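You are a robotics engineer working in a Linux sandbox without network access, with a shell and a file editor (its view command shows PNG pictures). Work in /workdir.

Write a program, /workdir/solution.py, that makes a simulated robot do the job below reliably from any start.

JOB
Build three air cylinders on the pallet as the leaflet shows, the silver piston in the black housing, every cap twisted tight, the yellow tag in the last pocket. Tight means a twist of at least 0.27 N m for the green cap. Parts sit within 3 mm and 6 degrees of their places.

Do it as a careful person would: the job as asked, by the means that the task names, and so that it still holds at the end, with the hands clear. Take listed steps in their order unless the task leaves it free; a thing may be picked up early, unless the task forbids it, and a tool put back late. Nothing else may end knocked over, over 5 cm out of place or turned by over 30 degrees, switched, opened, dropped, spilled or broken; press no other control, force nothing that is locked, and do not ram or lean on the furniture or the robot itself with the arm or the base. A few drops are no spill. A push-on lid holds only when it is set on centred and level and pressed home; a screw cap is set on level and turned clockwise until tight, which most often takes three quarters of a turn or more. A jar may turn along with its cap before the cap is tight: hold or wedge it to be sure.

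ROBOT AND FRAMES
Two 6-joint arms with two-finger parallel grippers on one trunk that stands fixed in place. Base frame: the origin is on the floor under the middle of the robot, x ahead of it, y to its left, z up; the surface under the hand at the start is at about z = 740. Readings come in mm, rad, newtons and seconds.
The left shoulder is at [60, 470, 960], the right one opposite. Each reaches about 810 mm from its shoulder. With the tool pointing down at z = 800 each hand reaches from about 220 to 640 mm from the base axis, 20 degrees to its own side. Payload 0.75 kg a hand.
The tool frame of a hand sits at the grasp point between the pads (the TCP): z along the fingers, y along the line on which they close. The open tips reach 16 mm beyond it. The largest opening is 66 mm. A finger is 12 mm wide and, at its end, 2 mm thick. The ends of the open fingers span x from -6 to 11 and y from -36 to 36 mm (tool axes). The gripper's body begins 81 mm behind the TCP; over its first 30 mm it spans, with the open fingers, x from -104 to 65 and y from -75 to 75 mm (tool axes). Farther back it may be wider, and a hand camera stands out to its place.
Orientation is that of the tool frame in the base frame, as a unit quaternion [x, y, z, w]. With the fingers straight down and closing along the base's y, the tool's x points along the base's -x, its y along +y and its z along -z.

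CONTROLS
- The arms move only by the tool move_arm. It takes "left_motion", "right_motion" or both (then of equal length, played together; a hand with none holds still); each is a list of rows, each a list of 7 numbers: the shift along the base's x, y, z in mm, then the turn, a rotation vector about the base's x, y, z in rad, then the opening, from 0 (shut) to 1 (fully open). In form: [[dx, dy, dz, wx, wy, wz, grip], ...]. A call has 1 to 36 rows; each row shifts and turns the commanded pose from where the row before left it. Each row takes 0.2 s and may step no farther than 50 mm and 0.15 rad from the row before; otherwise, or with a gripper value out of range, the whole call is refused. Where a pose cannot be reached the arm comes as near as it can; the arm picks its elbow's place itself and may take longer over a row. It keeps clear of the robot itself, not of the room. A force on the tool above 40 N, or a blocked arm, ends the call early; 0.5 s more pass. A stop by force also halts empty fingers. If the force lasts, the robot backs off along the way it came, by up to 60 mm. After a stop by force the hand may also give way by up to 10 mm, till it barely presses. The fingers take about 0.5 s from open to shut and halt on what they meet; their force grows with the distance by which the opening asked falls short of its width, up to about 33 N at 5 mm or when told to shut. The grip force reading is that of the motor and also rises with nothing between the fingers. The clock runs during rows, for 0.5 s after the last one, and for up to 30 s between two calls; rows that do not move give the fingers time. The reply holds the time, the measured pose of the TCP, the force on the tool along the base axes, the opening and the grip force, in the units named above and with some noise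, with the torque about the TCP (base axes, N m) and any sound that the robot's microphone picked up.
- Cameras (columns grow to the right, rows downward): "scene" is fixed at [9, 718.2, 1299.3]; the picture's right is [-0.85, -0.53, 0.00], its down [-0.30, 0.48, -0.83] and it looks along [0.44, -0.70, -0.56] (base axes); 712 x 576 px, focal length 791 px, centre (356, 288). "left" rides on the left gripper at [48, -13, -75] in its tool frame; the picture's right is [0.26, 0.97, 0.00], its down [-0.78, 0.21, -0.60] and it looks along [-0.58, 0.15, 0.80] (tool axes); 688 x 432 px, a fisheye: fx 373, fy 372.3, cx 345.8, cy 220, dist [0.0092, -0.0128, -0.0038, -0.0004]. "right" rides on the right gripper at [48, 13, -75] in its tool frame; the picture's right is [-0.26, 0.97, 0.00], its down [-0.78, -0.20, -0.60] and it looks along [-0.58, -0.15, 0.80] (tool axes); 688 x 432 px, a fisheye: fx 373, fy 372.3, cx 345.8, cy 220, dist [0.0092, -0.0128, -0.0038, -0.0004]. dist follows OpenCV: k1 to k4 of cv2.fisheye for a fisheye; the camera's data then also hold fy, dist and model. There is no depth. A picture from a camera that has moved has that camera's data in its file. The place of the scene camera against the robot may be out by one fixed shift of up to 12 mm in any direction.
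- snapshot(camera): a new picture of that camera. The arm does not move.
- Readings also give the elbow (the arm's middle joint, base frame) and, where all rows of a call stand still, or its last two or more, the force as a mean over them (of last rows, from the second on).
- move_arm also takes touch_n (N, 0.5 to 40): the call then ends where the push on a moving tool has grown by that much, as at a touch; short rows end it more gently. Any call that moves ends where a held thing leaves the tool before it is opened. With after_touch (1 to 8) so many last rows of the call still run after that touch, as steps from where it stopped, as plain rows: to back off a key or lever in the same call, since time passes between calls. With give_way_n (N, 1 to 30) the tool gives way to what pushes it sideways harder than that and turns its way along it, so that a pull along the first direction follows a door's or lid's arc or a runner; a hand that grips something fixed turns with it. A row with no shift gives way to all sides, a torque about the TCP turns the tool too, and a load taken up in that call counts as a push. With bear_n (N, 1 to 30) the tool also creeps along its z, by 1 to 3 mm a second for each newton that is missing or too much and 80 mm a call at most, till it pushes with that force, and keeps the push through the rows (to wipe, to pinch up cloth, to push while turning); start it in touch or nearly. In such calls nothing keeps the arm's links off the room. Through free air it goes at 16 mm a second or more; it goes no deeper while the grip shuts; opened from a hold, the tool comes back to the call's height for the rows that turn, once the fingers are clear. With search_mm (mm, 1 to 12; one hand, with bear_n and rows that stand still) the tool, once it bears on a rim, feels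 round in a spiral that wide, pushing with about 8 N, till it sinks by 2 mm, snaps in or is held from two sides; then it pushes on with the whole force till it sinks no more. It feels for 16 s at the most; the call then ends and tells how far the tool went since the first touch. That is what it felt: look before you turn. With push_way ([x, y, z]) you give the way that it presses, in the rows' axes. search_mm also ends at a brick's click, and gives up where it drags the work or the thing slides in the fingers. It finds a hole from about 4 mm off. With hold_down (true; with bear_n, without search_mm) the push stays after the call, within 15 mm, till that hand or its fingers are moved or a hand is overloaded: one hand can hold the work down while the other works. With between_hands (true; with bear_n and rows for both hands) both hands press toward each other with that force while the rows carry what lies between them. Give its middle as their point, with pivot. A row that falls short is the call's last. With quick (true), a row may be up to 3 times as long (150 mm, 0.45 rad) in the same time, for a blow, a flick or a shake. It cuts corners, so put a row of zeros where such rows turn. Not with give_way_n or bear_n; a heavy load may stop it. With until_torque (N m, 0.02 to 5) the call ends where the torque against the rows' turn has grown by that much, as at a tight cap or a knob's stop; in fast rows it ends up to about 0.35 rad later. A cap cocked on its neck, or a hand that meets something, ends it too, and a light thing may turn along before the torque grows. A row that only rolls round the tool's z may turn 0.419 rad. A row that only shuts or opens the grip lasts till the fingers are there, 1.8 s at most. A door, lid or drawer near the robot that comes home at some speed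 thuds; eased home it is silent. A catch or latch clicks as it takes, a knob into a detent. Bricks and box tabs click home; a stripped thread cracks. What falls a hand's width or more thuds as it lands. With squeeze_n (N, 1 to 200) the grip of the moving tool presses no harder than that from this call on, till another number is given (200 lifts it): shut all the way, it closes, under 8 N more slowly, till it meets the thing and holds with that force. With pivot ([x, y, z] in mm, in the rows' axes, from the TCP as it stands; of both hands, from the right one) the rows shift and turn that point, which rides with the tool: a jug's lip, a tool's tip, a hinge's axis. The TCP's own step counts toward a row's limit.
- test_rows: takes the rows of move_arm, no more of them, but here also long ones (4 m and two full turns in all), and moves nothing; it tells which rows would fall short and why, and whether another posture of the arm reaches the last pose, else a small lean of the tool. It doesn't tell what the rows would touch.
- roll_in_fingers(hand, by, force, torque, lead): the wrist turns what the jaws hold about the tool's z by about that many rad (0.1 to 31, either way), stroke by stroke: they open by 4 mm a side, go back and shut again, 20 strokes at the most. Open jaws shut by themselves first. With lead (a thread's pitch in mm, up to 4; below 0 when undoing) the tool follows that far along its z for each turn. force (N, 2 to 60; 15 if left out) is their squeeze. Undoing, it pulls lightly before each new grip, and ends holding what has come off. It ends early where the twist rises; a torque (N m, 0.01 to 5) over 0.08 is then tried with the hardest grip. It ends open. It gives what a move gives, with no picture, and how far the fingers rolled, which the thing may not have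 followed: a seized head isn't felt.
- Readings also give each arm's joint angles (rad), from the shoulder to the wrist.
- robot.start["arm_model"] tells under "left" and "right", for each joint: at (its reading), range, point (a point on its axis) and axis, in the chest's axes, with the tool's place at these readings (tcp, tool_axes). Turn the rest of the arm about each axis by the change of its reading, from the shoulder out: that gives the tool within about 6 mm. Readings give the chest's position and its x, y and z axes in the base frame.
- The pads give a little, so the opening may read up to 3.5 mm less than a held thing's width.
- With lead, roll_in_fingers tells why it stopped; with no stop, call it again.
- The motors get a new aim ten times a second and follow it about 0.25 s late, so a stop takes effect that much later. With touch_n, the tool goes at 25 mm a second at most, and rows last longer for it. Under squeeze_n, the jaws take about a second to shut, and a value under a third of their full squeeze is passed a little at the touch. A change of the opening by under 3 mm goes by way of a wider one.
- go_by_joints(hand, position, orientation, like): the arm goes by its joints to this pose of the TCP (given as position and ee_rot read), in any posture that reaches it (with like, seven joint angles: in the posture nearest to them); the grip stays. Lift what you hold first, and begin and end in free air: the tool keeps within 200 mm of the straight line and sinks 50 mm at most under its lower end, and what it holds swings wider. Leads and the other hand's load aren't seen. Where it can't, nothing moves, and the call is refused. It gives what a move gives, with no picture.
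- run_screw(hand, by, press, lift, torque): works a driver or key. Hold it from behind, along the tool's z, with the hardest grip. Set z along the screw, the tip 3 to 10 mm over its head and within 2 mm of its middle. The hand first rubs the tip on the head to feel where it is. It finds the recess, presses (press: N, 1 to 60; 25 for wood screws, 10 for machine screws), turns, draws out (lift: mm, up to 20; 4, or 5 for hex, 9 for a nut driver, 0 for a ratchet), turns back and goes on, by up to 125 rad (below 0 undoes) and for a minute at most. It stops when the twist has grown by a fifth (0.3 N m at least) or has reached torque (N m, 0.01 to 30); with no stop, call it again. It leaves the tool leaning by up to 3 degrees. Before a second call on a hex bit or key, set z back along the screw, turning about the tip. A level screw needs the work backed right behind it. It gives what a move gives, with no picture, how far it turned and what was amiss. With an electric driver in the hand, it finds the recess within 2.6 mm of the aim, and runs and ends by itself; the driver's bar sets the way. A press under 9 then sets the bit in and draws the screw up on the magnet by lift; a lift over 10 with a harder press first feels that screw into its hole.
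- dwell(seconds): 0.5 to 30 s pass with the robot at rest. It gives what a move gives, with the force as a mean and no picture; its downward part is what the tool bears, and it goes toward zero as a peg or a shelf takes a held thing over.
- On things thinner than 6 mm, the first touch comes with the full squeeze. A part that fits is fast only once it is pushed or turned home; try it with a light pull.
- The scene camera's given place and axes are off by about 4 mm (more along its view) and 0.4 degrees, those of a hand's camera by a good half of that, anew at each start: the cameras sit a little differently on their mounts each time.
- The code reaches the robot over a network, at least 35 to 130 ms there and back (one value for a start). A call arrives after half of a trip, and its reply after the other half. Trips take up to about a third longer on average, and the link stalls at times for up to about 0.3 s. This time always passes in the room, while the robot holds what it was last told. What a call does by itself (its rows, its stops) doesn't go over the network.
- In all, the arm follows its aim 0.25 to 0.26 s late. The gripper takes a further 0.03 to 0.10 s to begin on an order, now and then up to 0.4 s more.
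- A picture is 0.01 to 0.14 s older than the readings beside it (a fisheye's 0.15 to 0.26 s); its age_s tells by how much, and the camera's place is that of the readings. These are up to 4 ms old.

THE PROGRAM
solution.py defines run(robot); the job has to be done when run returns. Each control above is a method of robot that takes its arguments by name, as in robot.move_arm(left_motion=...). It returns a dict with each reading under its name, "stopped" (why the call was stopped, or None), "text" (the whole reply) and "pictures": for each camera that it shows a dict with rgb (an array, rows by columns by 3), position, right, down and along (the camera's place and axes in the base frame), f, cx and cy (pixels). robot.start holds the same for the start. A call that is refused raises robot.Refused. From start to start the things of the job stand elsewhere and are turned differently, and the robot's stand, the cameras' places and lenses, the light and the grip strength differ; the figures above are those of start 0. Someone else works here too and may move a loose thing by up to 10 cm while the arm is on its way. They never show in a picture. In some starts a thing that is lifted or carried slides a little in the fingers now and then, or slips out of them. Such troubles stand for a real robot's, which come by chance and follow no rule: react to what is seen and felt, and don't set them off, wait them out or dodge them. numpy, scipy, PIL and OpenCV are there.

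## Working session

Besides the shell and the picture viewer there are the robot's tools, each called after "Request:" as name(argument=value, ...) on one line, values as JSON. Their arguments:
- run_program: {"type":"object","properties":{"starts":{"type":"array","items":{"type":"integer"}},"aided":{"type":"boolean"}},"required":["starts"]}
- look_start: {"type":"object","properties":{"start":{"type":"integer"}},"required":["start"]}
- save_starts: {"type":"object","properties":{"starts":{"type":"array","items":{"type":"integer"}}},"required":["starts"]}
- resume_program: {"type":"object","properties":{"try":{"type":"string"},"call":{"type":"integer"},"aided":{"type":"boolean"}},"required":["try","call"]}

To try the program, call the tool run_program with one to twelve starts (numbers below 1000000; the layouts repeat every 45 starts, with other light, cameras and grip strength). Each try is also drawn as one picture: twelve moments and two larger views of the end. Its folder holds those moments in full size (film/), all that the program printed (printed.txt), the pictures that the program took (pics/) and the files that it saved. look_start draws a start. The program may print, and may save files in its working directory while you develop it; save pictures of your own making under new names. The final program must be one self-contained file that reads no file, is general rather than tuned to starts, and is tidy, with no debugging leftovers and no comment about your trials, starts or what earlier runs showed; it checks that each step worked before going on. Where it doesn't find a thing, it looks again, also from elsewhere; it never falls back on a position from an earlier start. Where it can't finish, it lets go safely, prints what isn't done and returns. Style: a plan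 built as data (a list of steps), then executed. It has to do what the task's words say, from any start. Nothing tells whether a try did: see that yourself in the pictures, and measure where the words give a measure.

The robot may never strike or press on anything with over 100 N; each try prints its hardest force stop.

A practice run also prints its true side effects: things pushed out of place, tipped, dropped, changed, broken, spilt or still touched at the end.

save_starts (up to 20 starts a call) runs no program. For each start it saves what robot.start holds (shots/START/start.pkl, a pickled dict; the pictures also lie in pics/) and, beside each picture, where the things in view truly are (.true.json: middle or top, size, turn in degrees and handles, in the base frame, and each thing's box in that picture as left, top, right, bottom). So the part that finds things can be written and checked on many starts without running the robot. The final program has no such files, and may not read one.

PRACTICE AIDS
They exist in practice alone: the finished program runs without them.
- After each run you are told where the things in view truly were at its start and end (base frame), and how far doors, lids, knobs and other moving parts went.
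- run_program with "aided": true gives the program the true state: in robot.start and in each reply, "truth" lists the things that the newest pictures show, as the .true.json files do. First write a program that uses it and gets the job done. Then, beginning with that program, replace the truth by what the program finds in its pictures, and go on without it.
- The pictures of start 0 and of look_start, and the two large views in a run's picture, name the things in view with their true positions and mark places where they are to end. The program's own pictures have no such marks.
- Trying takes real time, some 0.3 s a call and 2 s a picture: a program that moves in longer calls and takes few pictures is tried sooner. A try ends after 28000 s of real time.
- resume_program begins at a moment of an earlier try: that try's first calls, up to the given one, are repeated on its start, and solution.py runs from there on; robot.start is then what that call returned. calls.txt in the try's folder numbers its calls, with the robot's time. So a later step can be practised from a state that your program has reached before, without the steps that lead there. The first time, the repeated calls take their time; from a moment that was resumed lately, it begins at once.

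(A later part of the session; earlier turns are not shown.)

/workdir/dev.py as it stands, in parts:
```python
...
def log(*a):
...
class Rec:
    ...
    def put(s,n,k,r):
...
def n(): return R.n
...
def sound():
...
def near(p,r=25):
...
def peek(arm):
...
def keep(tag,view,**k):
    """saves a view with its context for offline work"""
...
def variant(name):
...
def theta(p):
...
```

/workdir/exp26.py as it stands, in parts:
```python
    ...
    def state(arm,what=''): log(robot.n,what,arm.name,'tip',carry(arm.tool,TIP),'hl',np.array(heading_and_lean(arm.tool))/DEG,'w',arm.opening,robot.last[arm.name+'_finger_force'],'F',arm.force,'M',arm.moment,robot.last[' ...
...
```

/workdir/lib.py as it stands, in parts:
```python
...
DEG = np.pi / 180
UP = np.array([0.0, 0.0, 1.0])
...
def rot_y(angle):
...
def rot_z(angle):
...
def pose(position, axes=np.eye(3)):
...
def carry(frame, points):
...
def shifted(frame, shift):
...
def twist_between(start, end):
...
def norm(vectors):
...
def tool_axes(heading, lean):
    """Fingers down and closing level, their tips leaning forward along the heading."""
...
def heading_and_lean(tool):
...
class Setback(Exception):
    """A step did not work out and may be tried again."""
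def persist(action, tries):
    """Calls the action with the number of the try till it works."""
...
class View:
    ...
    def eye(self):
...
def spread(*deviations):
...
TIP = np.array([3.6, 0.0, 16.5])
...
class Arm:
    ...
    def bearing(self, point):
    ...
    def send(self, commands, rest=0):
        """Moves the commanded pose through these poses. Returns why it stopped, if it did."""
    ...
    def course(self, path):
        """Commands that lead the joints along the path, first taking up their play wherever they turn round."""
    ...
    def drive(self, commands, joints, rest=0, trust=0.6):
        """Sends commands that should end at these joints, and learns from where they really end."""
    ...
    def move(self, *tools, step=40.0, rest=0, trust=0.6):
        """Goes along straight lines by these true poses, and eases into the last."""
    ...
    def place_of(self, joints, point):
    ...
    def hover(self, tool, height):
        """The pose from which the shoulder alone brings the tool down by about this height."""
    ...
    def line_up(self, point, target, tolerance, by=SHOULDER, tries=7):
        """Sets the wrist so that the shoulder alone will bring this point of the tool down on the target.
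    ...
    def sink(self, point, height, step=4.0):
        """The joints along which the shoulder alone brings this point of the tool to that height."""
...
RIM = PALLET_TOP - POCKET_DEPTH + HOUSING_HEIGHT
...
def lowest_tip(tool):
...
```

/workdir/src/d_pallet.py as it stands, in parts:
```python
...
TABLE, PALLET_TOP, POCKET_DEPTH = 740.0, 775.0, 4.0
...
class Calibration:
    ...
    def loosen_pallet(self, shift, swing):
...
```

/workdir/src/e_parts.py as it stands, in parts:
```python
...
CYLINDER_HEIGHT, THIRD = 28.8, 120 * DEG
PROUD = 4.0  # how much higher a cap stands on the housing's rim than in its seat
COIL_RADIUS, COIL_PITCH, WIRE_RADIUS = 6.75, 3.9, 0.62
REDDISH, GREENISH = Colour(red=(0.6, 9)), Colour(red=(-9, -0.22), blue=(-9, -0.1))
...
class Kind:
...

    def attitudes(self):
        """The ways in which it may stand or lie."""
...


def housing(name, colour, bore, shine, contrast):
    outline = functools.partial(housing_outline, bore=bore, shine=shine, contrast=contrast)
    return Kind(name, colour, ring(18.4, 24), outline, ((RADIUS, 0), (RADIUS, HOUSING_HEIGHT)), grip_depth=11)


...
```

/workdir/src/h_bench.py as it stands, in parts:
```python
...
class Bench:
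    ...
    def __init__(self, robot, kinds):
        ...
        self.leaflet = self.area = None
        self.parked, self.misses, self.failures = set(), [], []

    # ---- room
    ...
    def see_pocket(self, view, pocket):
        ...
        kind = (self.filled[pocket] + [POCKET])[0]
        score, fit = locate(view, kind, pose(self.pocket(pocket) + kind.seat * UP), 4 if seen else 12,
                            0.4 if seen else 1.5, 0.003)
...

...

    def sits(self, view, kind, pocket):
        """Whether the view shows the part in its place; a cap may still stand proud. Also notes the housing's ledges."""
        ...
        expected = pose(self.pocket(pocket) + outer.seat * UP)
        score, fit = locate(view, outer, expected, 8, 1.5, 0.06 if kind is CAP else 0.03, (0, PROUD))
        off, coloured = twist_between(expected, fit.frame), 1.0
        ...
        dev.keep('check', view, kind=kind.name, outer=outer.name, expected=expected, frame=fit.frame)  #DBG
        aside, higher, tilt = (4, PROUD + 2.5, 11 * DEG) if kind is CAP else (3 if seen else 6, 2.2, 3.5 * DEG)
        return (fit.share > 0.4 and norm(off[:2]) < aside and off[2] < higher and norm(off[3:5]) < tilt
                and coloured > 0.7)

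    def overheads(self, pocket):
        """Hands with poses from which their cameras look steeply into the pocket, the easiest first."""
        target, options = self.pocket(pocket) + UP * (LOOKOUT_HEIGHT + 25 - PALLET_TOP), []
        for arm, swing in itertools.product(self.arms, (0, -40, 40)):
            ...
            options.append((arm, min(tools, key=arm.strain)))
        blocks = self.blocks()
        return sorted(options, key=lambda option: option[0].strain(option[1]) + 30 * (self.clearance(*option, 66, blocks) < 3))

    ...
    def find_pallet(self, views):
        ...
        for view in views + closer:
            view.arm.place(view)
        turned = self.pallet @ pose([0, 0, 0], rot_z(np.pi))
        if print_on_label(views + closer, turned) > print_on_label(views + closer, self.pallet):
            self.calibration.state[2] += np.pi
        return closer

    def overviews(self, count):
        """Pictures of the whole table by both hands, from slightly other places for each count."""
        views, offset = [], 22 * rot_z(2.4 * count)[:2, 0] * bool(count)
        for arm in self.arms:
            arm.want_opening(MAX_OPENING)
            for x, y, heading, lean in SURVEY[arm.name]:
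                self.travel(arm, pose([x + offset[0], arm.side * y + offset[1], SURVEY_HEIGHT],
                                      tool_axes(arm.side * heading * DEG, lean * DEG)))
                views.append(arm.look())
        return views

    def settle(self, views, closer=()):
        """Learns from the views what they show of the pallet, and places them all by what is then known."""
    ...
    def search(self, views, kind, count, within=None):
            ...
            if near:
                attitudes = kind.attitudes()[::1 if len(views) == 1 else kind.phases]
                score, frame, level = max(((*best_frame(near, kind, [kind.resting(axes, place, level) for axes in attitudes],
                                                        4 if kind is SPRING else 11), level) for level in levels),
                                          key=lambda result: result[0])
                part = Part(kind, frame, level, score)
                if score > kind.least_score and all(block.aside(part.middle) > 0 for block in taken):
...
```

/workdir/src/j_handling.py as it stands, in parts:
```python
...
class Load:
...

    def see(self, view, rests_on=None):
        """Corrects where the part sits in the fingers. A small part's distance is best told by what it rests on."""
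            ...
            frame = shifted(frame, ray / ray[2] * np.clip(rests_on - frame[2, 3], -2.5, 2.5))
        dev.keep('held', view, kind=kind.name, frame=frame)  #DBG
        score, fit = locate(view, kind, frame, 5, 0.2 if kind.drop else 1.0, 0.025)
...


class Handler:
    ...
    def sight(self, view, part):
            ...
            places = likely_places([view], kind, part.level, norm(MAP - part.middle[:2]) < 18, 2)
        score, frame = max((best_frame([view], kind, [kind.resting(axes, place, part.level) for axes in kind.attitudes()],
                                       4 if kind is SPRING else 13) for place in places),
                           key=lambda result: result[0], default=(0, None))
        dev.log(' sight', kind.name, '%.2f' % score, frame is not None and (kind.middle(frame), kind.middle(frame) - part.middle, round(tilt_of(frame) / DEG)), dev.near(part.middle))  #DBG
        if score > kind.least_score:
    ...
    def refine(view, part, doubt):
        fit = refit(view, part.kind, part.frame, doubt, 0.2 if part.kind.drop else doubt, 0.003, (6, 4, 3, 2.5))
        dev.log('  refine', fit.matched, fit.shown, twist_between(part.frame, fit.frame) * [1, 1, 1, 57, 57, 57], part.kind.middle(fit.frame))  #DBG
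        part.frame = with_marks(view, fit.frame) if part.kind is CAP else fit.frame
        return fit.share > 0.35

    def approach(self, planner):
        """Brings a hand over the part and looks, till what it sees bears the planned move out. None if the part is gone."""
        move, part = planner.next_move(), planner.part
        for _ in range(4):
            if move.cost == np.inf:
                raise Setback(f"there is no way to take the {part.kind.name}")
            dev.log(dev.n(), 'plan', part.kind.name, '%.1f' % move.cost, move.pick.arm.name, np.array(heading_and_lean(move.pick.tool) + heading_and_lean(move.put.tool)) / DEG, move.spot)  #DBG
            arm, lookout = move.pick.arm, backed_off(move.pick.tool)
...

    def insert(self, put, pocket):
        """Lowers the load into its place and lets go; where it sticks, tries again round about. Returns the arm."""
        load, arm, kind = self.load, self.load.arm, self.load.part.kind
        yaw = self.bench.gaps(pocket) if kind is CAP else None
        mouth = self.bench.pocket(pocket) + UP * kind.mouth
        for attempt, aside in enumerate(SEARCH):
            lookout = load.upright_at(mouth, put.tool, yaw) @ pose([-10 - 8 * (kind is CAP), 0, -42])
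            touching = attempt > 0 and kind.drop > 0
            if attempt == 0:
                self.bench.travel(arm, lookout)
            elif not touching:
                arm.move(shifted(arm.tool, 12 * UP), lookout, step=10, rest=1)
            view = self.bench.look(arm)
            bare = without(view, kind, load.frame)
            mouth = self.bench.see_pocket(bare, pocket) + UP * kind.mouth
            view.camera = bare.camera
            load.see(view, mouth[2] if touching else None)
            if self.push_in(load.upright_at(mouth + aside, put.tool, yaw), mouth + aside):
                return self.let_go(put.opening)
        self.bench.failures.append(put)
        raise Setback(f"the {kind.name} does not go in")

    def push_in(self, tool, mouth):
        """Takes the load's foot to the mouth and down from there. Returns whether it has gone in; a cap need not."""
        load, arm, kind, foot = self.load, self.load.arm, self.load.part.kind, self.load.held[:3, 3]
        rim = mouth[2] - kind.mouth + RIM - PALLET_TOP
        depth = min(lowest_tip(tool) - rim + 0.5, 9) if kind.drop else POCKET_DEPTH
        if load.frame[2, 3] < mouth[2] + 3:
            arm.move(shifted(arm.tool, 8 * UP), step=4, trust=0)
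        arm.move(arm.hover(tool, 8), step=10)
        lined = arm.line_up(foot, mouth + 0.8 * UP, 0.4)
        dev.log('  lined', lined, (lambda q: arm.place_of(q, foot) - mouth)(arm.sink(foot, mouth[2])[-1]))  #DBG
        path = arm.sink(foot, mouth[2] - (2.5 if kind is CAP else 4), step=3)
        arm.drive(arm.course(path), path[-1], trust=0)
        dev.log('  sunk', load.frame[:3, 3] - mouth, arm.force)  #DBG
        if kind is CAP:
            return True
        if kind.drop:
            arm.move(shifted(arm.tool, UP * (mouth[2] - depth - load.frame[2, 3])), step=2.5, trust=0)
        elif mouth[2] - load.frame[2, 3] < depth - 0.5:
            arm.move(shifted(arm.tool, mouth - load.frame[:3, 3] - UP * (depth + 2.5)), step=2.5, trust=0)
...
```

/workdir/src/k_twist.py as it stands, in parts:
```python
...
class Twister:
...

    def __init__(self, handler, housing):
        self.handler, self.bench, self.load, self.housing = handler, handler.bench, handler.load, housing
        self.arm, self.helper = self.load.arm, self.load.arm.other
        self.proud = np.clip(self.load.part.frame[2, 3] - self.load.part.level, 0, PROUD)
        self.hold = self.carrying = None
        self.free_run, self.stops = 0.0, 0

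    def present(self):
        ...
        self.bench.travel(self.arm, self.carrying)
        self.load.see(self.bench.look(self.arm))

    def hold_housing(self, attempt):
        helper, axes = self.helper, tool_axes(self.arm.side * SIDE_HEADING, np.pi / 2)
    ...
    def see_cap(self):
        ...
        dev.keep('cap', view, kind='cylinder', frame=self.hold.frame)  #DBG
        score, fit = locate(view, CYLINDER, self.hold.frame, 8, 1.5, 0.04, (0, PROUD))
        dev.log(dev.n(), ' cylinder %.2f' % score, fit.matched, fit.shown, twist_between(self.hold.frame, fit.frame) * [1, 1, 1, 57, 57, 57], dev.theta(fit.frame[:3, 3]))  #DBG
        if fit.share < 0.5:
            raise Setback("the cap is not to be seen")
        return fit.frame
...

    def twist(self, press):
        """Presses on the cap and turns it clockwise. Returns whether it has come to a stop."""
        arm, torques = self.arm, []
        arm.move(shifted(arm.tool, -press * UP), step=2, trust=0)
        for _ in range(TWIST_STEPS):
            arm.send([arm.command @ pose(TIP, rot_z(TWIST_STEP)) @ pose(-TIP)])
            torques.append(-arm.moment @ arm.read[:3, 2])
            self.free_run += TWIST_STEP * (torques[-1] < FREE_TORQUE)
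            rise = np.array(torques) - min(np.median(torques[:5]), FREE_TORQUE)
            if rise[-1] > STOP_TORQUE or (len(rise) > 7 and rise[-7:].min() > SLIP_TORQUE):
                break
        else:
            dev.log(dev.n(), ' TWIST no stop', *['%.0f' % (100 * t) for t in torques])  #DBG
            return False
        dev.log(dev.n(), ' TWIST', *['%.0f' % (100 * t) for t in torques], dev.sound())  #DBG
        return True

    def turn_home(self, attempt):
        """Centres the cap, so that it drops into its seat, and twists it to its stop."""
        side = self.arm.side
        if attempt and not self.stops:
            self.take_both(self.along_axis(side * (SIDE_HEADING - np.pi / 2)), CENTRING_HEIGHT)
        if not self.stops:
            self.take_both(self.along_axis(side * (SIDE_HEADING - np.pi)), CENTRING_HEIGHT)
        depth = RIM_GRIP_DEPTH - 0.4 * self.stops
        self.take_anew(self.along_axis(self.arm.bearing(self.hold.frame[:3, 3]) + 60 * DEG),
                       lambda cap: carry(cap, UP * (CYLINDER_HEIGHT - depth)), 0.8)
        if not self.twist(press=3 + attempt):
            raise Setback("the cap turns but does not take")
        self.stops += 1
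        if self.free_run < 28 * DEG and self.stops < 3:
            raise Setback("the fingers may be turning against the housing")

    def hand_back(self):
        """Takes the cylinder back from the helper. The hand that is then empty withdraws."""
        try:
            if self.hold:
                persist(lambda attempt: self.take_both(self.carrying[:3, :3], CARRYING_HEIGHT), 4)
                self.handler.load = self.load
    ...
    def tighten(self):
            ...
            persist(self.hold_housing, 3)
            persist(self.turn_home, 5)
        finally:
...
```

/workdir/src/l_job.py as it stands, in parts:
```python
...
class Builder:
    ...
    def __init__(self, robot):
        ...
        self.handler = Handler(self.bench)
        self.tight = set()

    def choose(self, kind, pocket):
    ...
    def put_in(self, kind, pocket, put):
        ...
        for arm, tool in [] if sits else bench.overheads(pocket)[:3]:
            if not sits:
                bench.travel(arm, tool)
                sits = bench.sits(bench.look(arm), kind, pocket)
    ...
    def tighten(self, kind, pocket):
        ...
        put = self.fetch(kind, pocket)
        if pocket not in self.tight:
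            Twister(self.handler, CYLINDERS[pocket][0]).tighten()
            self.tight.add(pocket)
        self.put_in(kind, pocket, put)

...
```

```bash
cd /workdir; cp -r src src_old4; cat > e.py <<'EOF'
from sub import *
# pallet follows the housings
sub('d_pallet.py','''        view.arm.place(view)
        return fit

''','''        view.arm.place(view)
        return fit

    def follow_pallet(self, expected, seen):
        """Shifts and turns the pallet toward a pocket that is seen off its place. The arms' errors stay as they are."""
        miss, lever = (seen - expected)[:2], expected[:2] - self.state[:2]
        if norm(miss) > 2.5:
            self.loosen_pallet(norm(miss) / 2, norm(miss) / 150)
        slopes = np.c_[np.eye(2), [-lever[1], lever[0]]]
        own, noise = self.covariance[:3, :3], spread(1.5, 1.5)
        gain = own @ slopes.T @ np.linalg.inv(slopes @ own @ slopes.T + noise)
        kept = np.eye(39)
        kept[:3, :3] -= gain @ slopes
        self.state[:3] += gain @ miss
        self.covariance = kept @ self.covariance @ kept.T
        self.covariance[:3, :3] += gain @ noise @ gain.T

''')
between('h_bench.py','''        score, fit = locate(view, kind, pose(self.pocket(pocket) + kind.seat * UP), 4 if seen else 12,''','''    def sits''','''        score, fit = locate(view, kind, pose(self.pocket(pocket) + kind.seat * UP), 4 if seen and kind is POCKET else 12,
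                            0.4 if seen else 1.0, 0.003)
        middle = fit.frame[:3, 3] - kind.seat * UP
        dev.log('  pocket', seen and (seen.matched, seen.shown), '%.2f' % score, fit.matched, fit.shown, middle - self.pocket(pocket), self.calibration.state[:3] * [1, 1, 57.3])  #DBG
        if fit.matched < 20 or fit.share < 0.3:
            if seen and kind is POCKET:
                return self.pocket(pocket)
            raise Setback(f"the {pocket} pocket is not to be seen")
        self.calibration.follow_pallet(self.pocket(pocket), middle)
        return middle

''')
sub('h_bench.py','''        score, fit = locate(view, outer, expected, 8, 1.5,''','''        score, fit = locate(view, outer, expected, 10, 1.5,''')
sub('h_bench.py','''        aside, higher, tilt = (4, PROUD + 2.5, 11 * DEG) if kind is CAP else (3 if seen else 6, 2.2, 3.5 * DEG)
''','''        aside, higher, tilt = (7, PROUD + 2.5, 11 * DEG) if kind is CAP else (10 if kind.drop else 5, 2.2, 3.5 * DEG)
''')
between('h_bench.py','''        target, options = self.pocket(pocket)''','''        blocks = self.blocks()
        return sorted''','''        target, options = self.pocket(pocket) + UP * HOUSING_HEIGHT, []
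        for arm, swing in itertools.product(self.arms, (0, -40, 40)):
            tools = [pose(target - axes @ (TIP + [-5, 0, 35]), axes)
                     for axes in (tool_axes(arm.bearing(target) + swing * DEG, lean * DEG) for lean in (0, 10, 20))]
            options.append((arm, min(tools, key=arm.strain)))
''')
# postures, with a piston that hangs over an edge
between('e_parts.py','''    def attitudes(self):''','''

def housing(name''','''    def postures(self, place, level, spins=None):
        """The frames in which it may stand or lie there. A piston's rod may also hang over an edge."""
        spins = self.spins[:spins]
        frames = [self.resting(spin, place, level) for spin in spins]
        if self.lying_tilt is not None:
            for heading in np.arange(0, 180 if self.lying_tilt == 90 * DEG else 360, 15) * DEG:
                frames += [self.resting(rot_z(heading) @ rot_y(self.lying_tilt) @ spin, place, level) for spin in spins]
                if self.lying_tilt > 90 * DEG:
                    frames.append(frames[-1] @ pose([0, 0, 0], rot_y(OVERHANG)))
        return frames
''')
sub('e_parts.py','''COIL_RADIUS, COIL''','''OVERHANG = 16 * DEG
COIL_RADIUS, COIL''')
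sub('h_bench.py','''                attitudes = kind.attitudes()[::1 if len(views) == 1 else kind.phases]
                score, frame, level = max(((*best_frame(near, kind, [kind.resting(axes, place, level) for axes in attitudes],
                                                        4 if kind is SPRING else 11), level) for level in levels),
                                          key=lambda result: result[0])
''','''                score, frame, level = max(((*best_frame(near, kind, kind.postures(place, level, spins=1),
                                                        4 if kind is SPRING else 11), level) for level in levels),
                                          key=lambda result: result[0])
''')
sub('j_handling.py','''        score, frame = max((best_frame([view], kind, [kind.resting(axes, place, part.level) for axes in kind.attitudes()],
                                       4 if kind is SPRING else 13) for place in places),
                           key=lambda result: result[0], default=(0, None))
''','''        score, frame = max((best_frame([view], kind, kind.postures(place, part.level), 4 if kind is SPRING else 13)
                            for place in places), key=lambda result: result[0], default=(0, None))
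''')
# a cap may be cocked
sub('e_parts.py','''(6, 4, 3, 2.5))

''','''(6, 4, 3, 2.5))


def locate_capped(view, frame, reach):
    """The cylinder's frame, shifted to where the view shows the middle of its cap, which may be proud and cocked."""
    foot = UP * (CYLINDER_HEIGHT - CAP_HEIGHT)
    score, fit = locate(view, CAP, frame @ pose(foot), reach, 2.0, 0.08, (0, PROUD / 2, PROUD))
    dev.log('  capped %.2f' % score, fit.matched, fit.shown, twist_between(frame @ pose(foot), fit.frame) * [1, 1, 1, 57, 57, 57], dev.theta(fit.frame[:3, 3]))  #DBG
    plate = UP * (CAP_HEIGHT - CAP_PLATE / 2)
    return replace(fit, frame=shifted(frame, carry(fit.frame, plate) - carry(frame, foot + plate)))

''')
sub('j_handling.py','''        fit = refit(view, part.kind, part.frame, doubt, 0.2 if part.kind.drop else doubt, 0.003, (6, 4, 3, 2.5))
''','''        if part.kind is CYLINDER:
            fit = locate_capped(view, part.frame, 2 * doubt)
        else:
            fit = refit(view, part.kind, part.frame, doubt, 0.2 if part.kind.drop else doubt,
                        0.003 if part.upright else 0.04, (6, 4, 3, 2.5))
''')
sub('k_twist.py','''        self.load.see(self.bench.look(self.arm))

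''','''
''')
sub('k_twist.py','''        score, fit = locate(view, CYLINDER, self.hold.frame, 8, 1.5, 0.04, (0, PROUD))
        dev.log(dev.n(), ' cylinder %.2f' % score, fit.matched, fit.shown, twist_between(self.hold.frame, fit.frame) * [1, 1, 1, 57, 57, 57], dev.theta(fit.frame[:3, 3]))  #DBG
        if fit.share < 0.5:
''','''        fit = locate_capped(view, self.hold.frame, 8)
        if fit.share < 0.4:
''')
between('k_twist.py','''    def twist(self, press):''','''    def hand_back''','''    def twist(self, press):
        """Presses on the cap and turns it clockwise. Returns whether it has come to a stop."""
        arm, torques = self.arm, []
        pressed = shifted(arm.tool, -press * UP)
        arm.move(pressed, step=2, trust=0)
        if dev.variant('rub'):  #DBG
            r = dev.variant('rub')  #DBG
            arm.move(*[shifted(pressed, r * rot_z(k * 45 * DEG)[:, 0] - UP * k / 8) for k in range(12)], shifted(pressed, -2 * UP), step=3, trust=0)  #DBG
            dev.log(dev.n(), ' rubbed', twist_between(pressed, arm.tool)[:3], arm.force); dev.peek(arm); dev.log('  peek', dev.theta(self.hold.frame[:3, 3] + 20 * UP))  #DBG
        for _ in range(TWIST_STEPS):
            arm.send([arm.command @ pose(TIP, rot_z(TWIST_STEP)) @ pose(-TIP)])
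            torques.append(-arm.moment @ arm.read[:3, 2])
            rise = np.array(torques) - min(np.median(torques[:5]), FREE_TORQUE)
            if rise[-1] > STOP_TORQUE or (len(rise) > 7 and rise[-7:].min() > SLIP_TORQUE):
                self.tightening += max(1, np.sum((rise[-9:] > 0.09) & (rise[-9:] < SLIP_TORQUE)))
                dev.log(dev.n(), ' TWIST', *['%.0f' % (100 * t) for t in torques], 'ramp', self.tightening, dev.sound())  #DBG
                return True
        dev.log(dev.n(), ' TWIST no stop', *['%.0f' % (100 * t) for t in torques])  #DBG
        return False

    def turn_home(self, attempt):
        """Centres the cap, so that it drops into its seat, and twists it to its stop."""
        side = self.arm.side
        if attempt and not self.tightening:
            self.take_both(self.along_axis(side * (SIDE_HEADING - np.pi / 2)), CENTRING_HEIGHT)
        if dev.variant('bare') and not attempt: pass  #DBG
        elif not self.tightening:
            self.take_both(self.along_axis(side * (SIDE_HEADING - np.pi)), CENTRING_HEIGHT)
        depth = RIM_GRIP_DEPTH - 0.3 * self.tightening
        self.take_anew(self.along_axis(self.arm.bearing(self.hold.frame[:3, 3]) + 60 * DEG),
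                       lambda cap: carry(cap, UP * (CYLINDER_HEIGHT - depth)), 0.8)
        if not self.twist(press=3 + attempt):
            raise Setback("the cap turns but does not take")
        if self.tightening < 3:
            raise Setback("the cap has stopped without growing tighter first")
        self.bench.tight.add(self.pocket)

''')
sub('k_twist.py','''    def __init__(self, handler, housing):
        self.handler, self.bench, self.load, self.housing = handler, handler.bench, handler.load, housing
''','''    def __init__(self, handler, pocket, housing):
        self.handler, self.bench, self.load = handler, handler.bench, handler.load
        self.pocket, self.housing = pocket, housing
''')
sub('k_twist.py','''        self.free_run, self.stops = 0.0, 0
''','''        self.tightening = 0  # in how many steps the torque has grown before a stop; a sudden stop counts as one
''')
sub('k_twist.py','persist(self.turn_home, 5)','persist(self.turn_home, 6)')
sub('l_job.py','''        self.tight = set()
''','')
sub('l_job.py','''        if pocket not in self.tight:
            Twister(self.handler, CYLINDERS[pocket][0]).tighten()
            self.tight.add(pocket)
''','''        if pocket not in bench.tight:
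            Twister(self.handler, pocket, CYLINDERS[pocket][0]).tighten()
''')
sub('h_bench.py','''        self.parked, self.misses, self.failures = set(), [], []
''','''        self.parked, self.tight, self.misses, self.failures = set(), set(), [], []
''')
# let go at the mouth
between('j_handling.py','''    def insert(self, put, pocket):''',None,'''    def insert(self, put, pocket):
        """Lowers the load into its place and lets go; where it sticks, tries again round about. Returns the arm."""
        load, arm, kind = self.load, self.load.arm, self.load.part.kind
        yaw = self.bench.gaps(pocket) if kind is CAP else None
        mouth = self.bench.pocket(pocket) + UP * kind.mouth
        for attempt, aside in enumerate(SEARCH):
            lookout = load.upright_at(mouth, put.tool, yaw) @ pose([-10 - 8 * (kind is CAP), 0, -42])
            if attempt:
                arm.move(shifted(arm.tool, 12 * UP), lookout, step=10, rest=1)
                self.bench.calibration.loosen_pallet(1.5, 0.7 * DEG)
            else:
                self.bench.travel(arm, lookout)
            view = self.bench.look(arm)
            bare = without(view, kind, load.frame)
            mouth = self.bench.see_pocket(bare, pocket) + UP * kind.mouth
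            view.camera = bare.camera
            load.see(view)
            aside = aside + dev.offset(kind, pocket)  #DBG
            if self.push_in(load.upright_at(mouth + aside, put.tool, yaw), mouth + aside):
                return self.let_go(put.opening)
        self.bench.failures.append(put)
        raise Setback(f"the {kind.name} does not go in")

    def push_in(self, tool, mouth):
        """Takes the load's foot to the mouth and down from there. Returns whether it may be let go.

        A piston or spring that catches on the edge of the bore slides in once it is free, and a cap is seated later.
        """
        load, arm, kind, foot = self.load, self.load.arm, self.load.part.kind, self.load.held[:3, 3]
        arm.move(arm.hover(tool, 8), step=10)
        lined = arm.line_up(foot, mouth + 0.8 * UP, 0.4)
        dev.log('  lined', lined, (lambda q: arm.place_of(q, foot) - mouth)(arm.sink(foot, mouth[2])[-1]))  #DBG
        path = arm.sink(foot, mouth[2] - (2.5 if kind is CAP else 4), step=3)
        arm.drive(arm.course(path), path[-1], trust=0)
        dev.log('  sunk', load.frame[:3, 3] - mouth, arm.force, 'lean %.0f' % (heading_and_lean(tool)[1] / DEG))  #DBG
        load.feel()
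        depth = mouth[2] - load.frame[2, 3]
        if kind.drop and depth > 2.5:
            rim = mouth[2] - kind.mouth + RIM - PALLET_TOP
            arm.move(shifted(arm.tool, -UP * np.clip(lowest_tip(arm.tool) - rim - 1.5, 0, 9 - depth)), step=2.5, trust=0)
        if kind.mouth:
            return True
        if depth < POCKET_DEPTH - 0.5:
            arm.move(shifted(arm.tool, mouth - load.frame[:3, 3] - UP * (POCKET_DEPTH + 2.5)), step=2.5, trust=0)
        dev.log(dev.n(), ' pushed', kind.name, load.frame[:3, 3] - mouth, arm.force)  #DBG
        return mouth[2] - load.frame[2, 3] > 2.4
''')
between('j_handling.py','''    def see(self, view, rests_on=None):''','''        dev.keep('held''','''    def see(self, view):
        """Corrects where the part sits in the fingers."""
        self.feel()
        kind, frame = self.part.kind, self.frame
''')
sub('l_job.py','''        if not sits:
            bench.loose.append''','''        dev.log('RESULT', sits, dev.near(bench.pocket(pocket) + 10 * UP, 45))  #DBG
        if not sits:
            bench.loose.append''')
EOF
python e.py; cat >> dev.py <<'EOF'
DONE=set(); RNG=np.random.default_rng()
def offset(kind,pocket):
    """a deliberate error at the first try of each piston and spring"""
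    if not(kind.drop and variant('offset')) or (kind.name,pocket) in DONE: return 0
    DONE.add((kind.name,pocket)); size=RNG.choice(variant('offset')); a=RNG.uniform(0,2*np.pi); log('OFFSET',kind.name,pocket,size,'%.0f'%np.degrees(a))
    return size*np.array([np.cos(a),np.sin(a),0])
EOF
echo '["r37",[{"offset":[1.5,2.5,2.5,3.5]},{"offset":[1.5,2.5,2.5,3.5],"rub":2.5,"bare":1},{"offset":[1.5,2.5,2.5,3.5],"rub":4,"bare":1}]]' > variants.json
./build.sh; python -c "import lib"; grep -n "attitudes" *.py src/*.py | grep -v "^lib\|^solution" | cut -c1-100; grep -n "def postures" -A14 src/e_parts.py | tail -4
```

```text
e.py:48:between('e_parts.py','''    def attitudes(self):''','''
e.py:63:sub('h_bench.py','''                attitudes = kind.attitudes()[::1 if len(views) == 1 else
e.py:64:                score, frame, level = max(((*best_frame(near, kind, [kind.resting(axes, plac
e.py:71:sub('j_handling.py','''        score, frame = max((best_frame([view], kind, [kind.resting(ax
t2.py:34:        P.update(p); A=K.attitudes()
139-
140-def housing(name, colour, bore, shine, contrast):
141-    outline = functools.partial(housing_outline, bore=bore, shine=shine, contrast=contrast)
142-    return Kind(name, colour, ring(18.4, 24), outline, ((RADIUS, 0), (RADIUS, HOUSING_HEIGHT)), grip_depth=11)
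```

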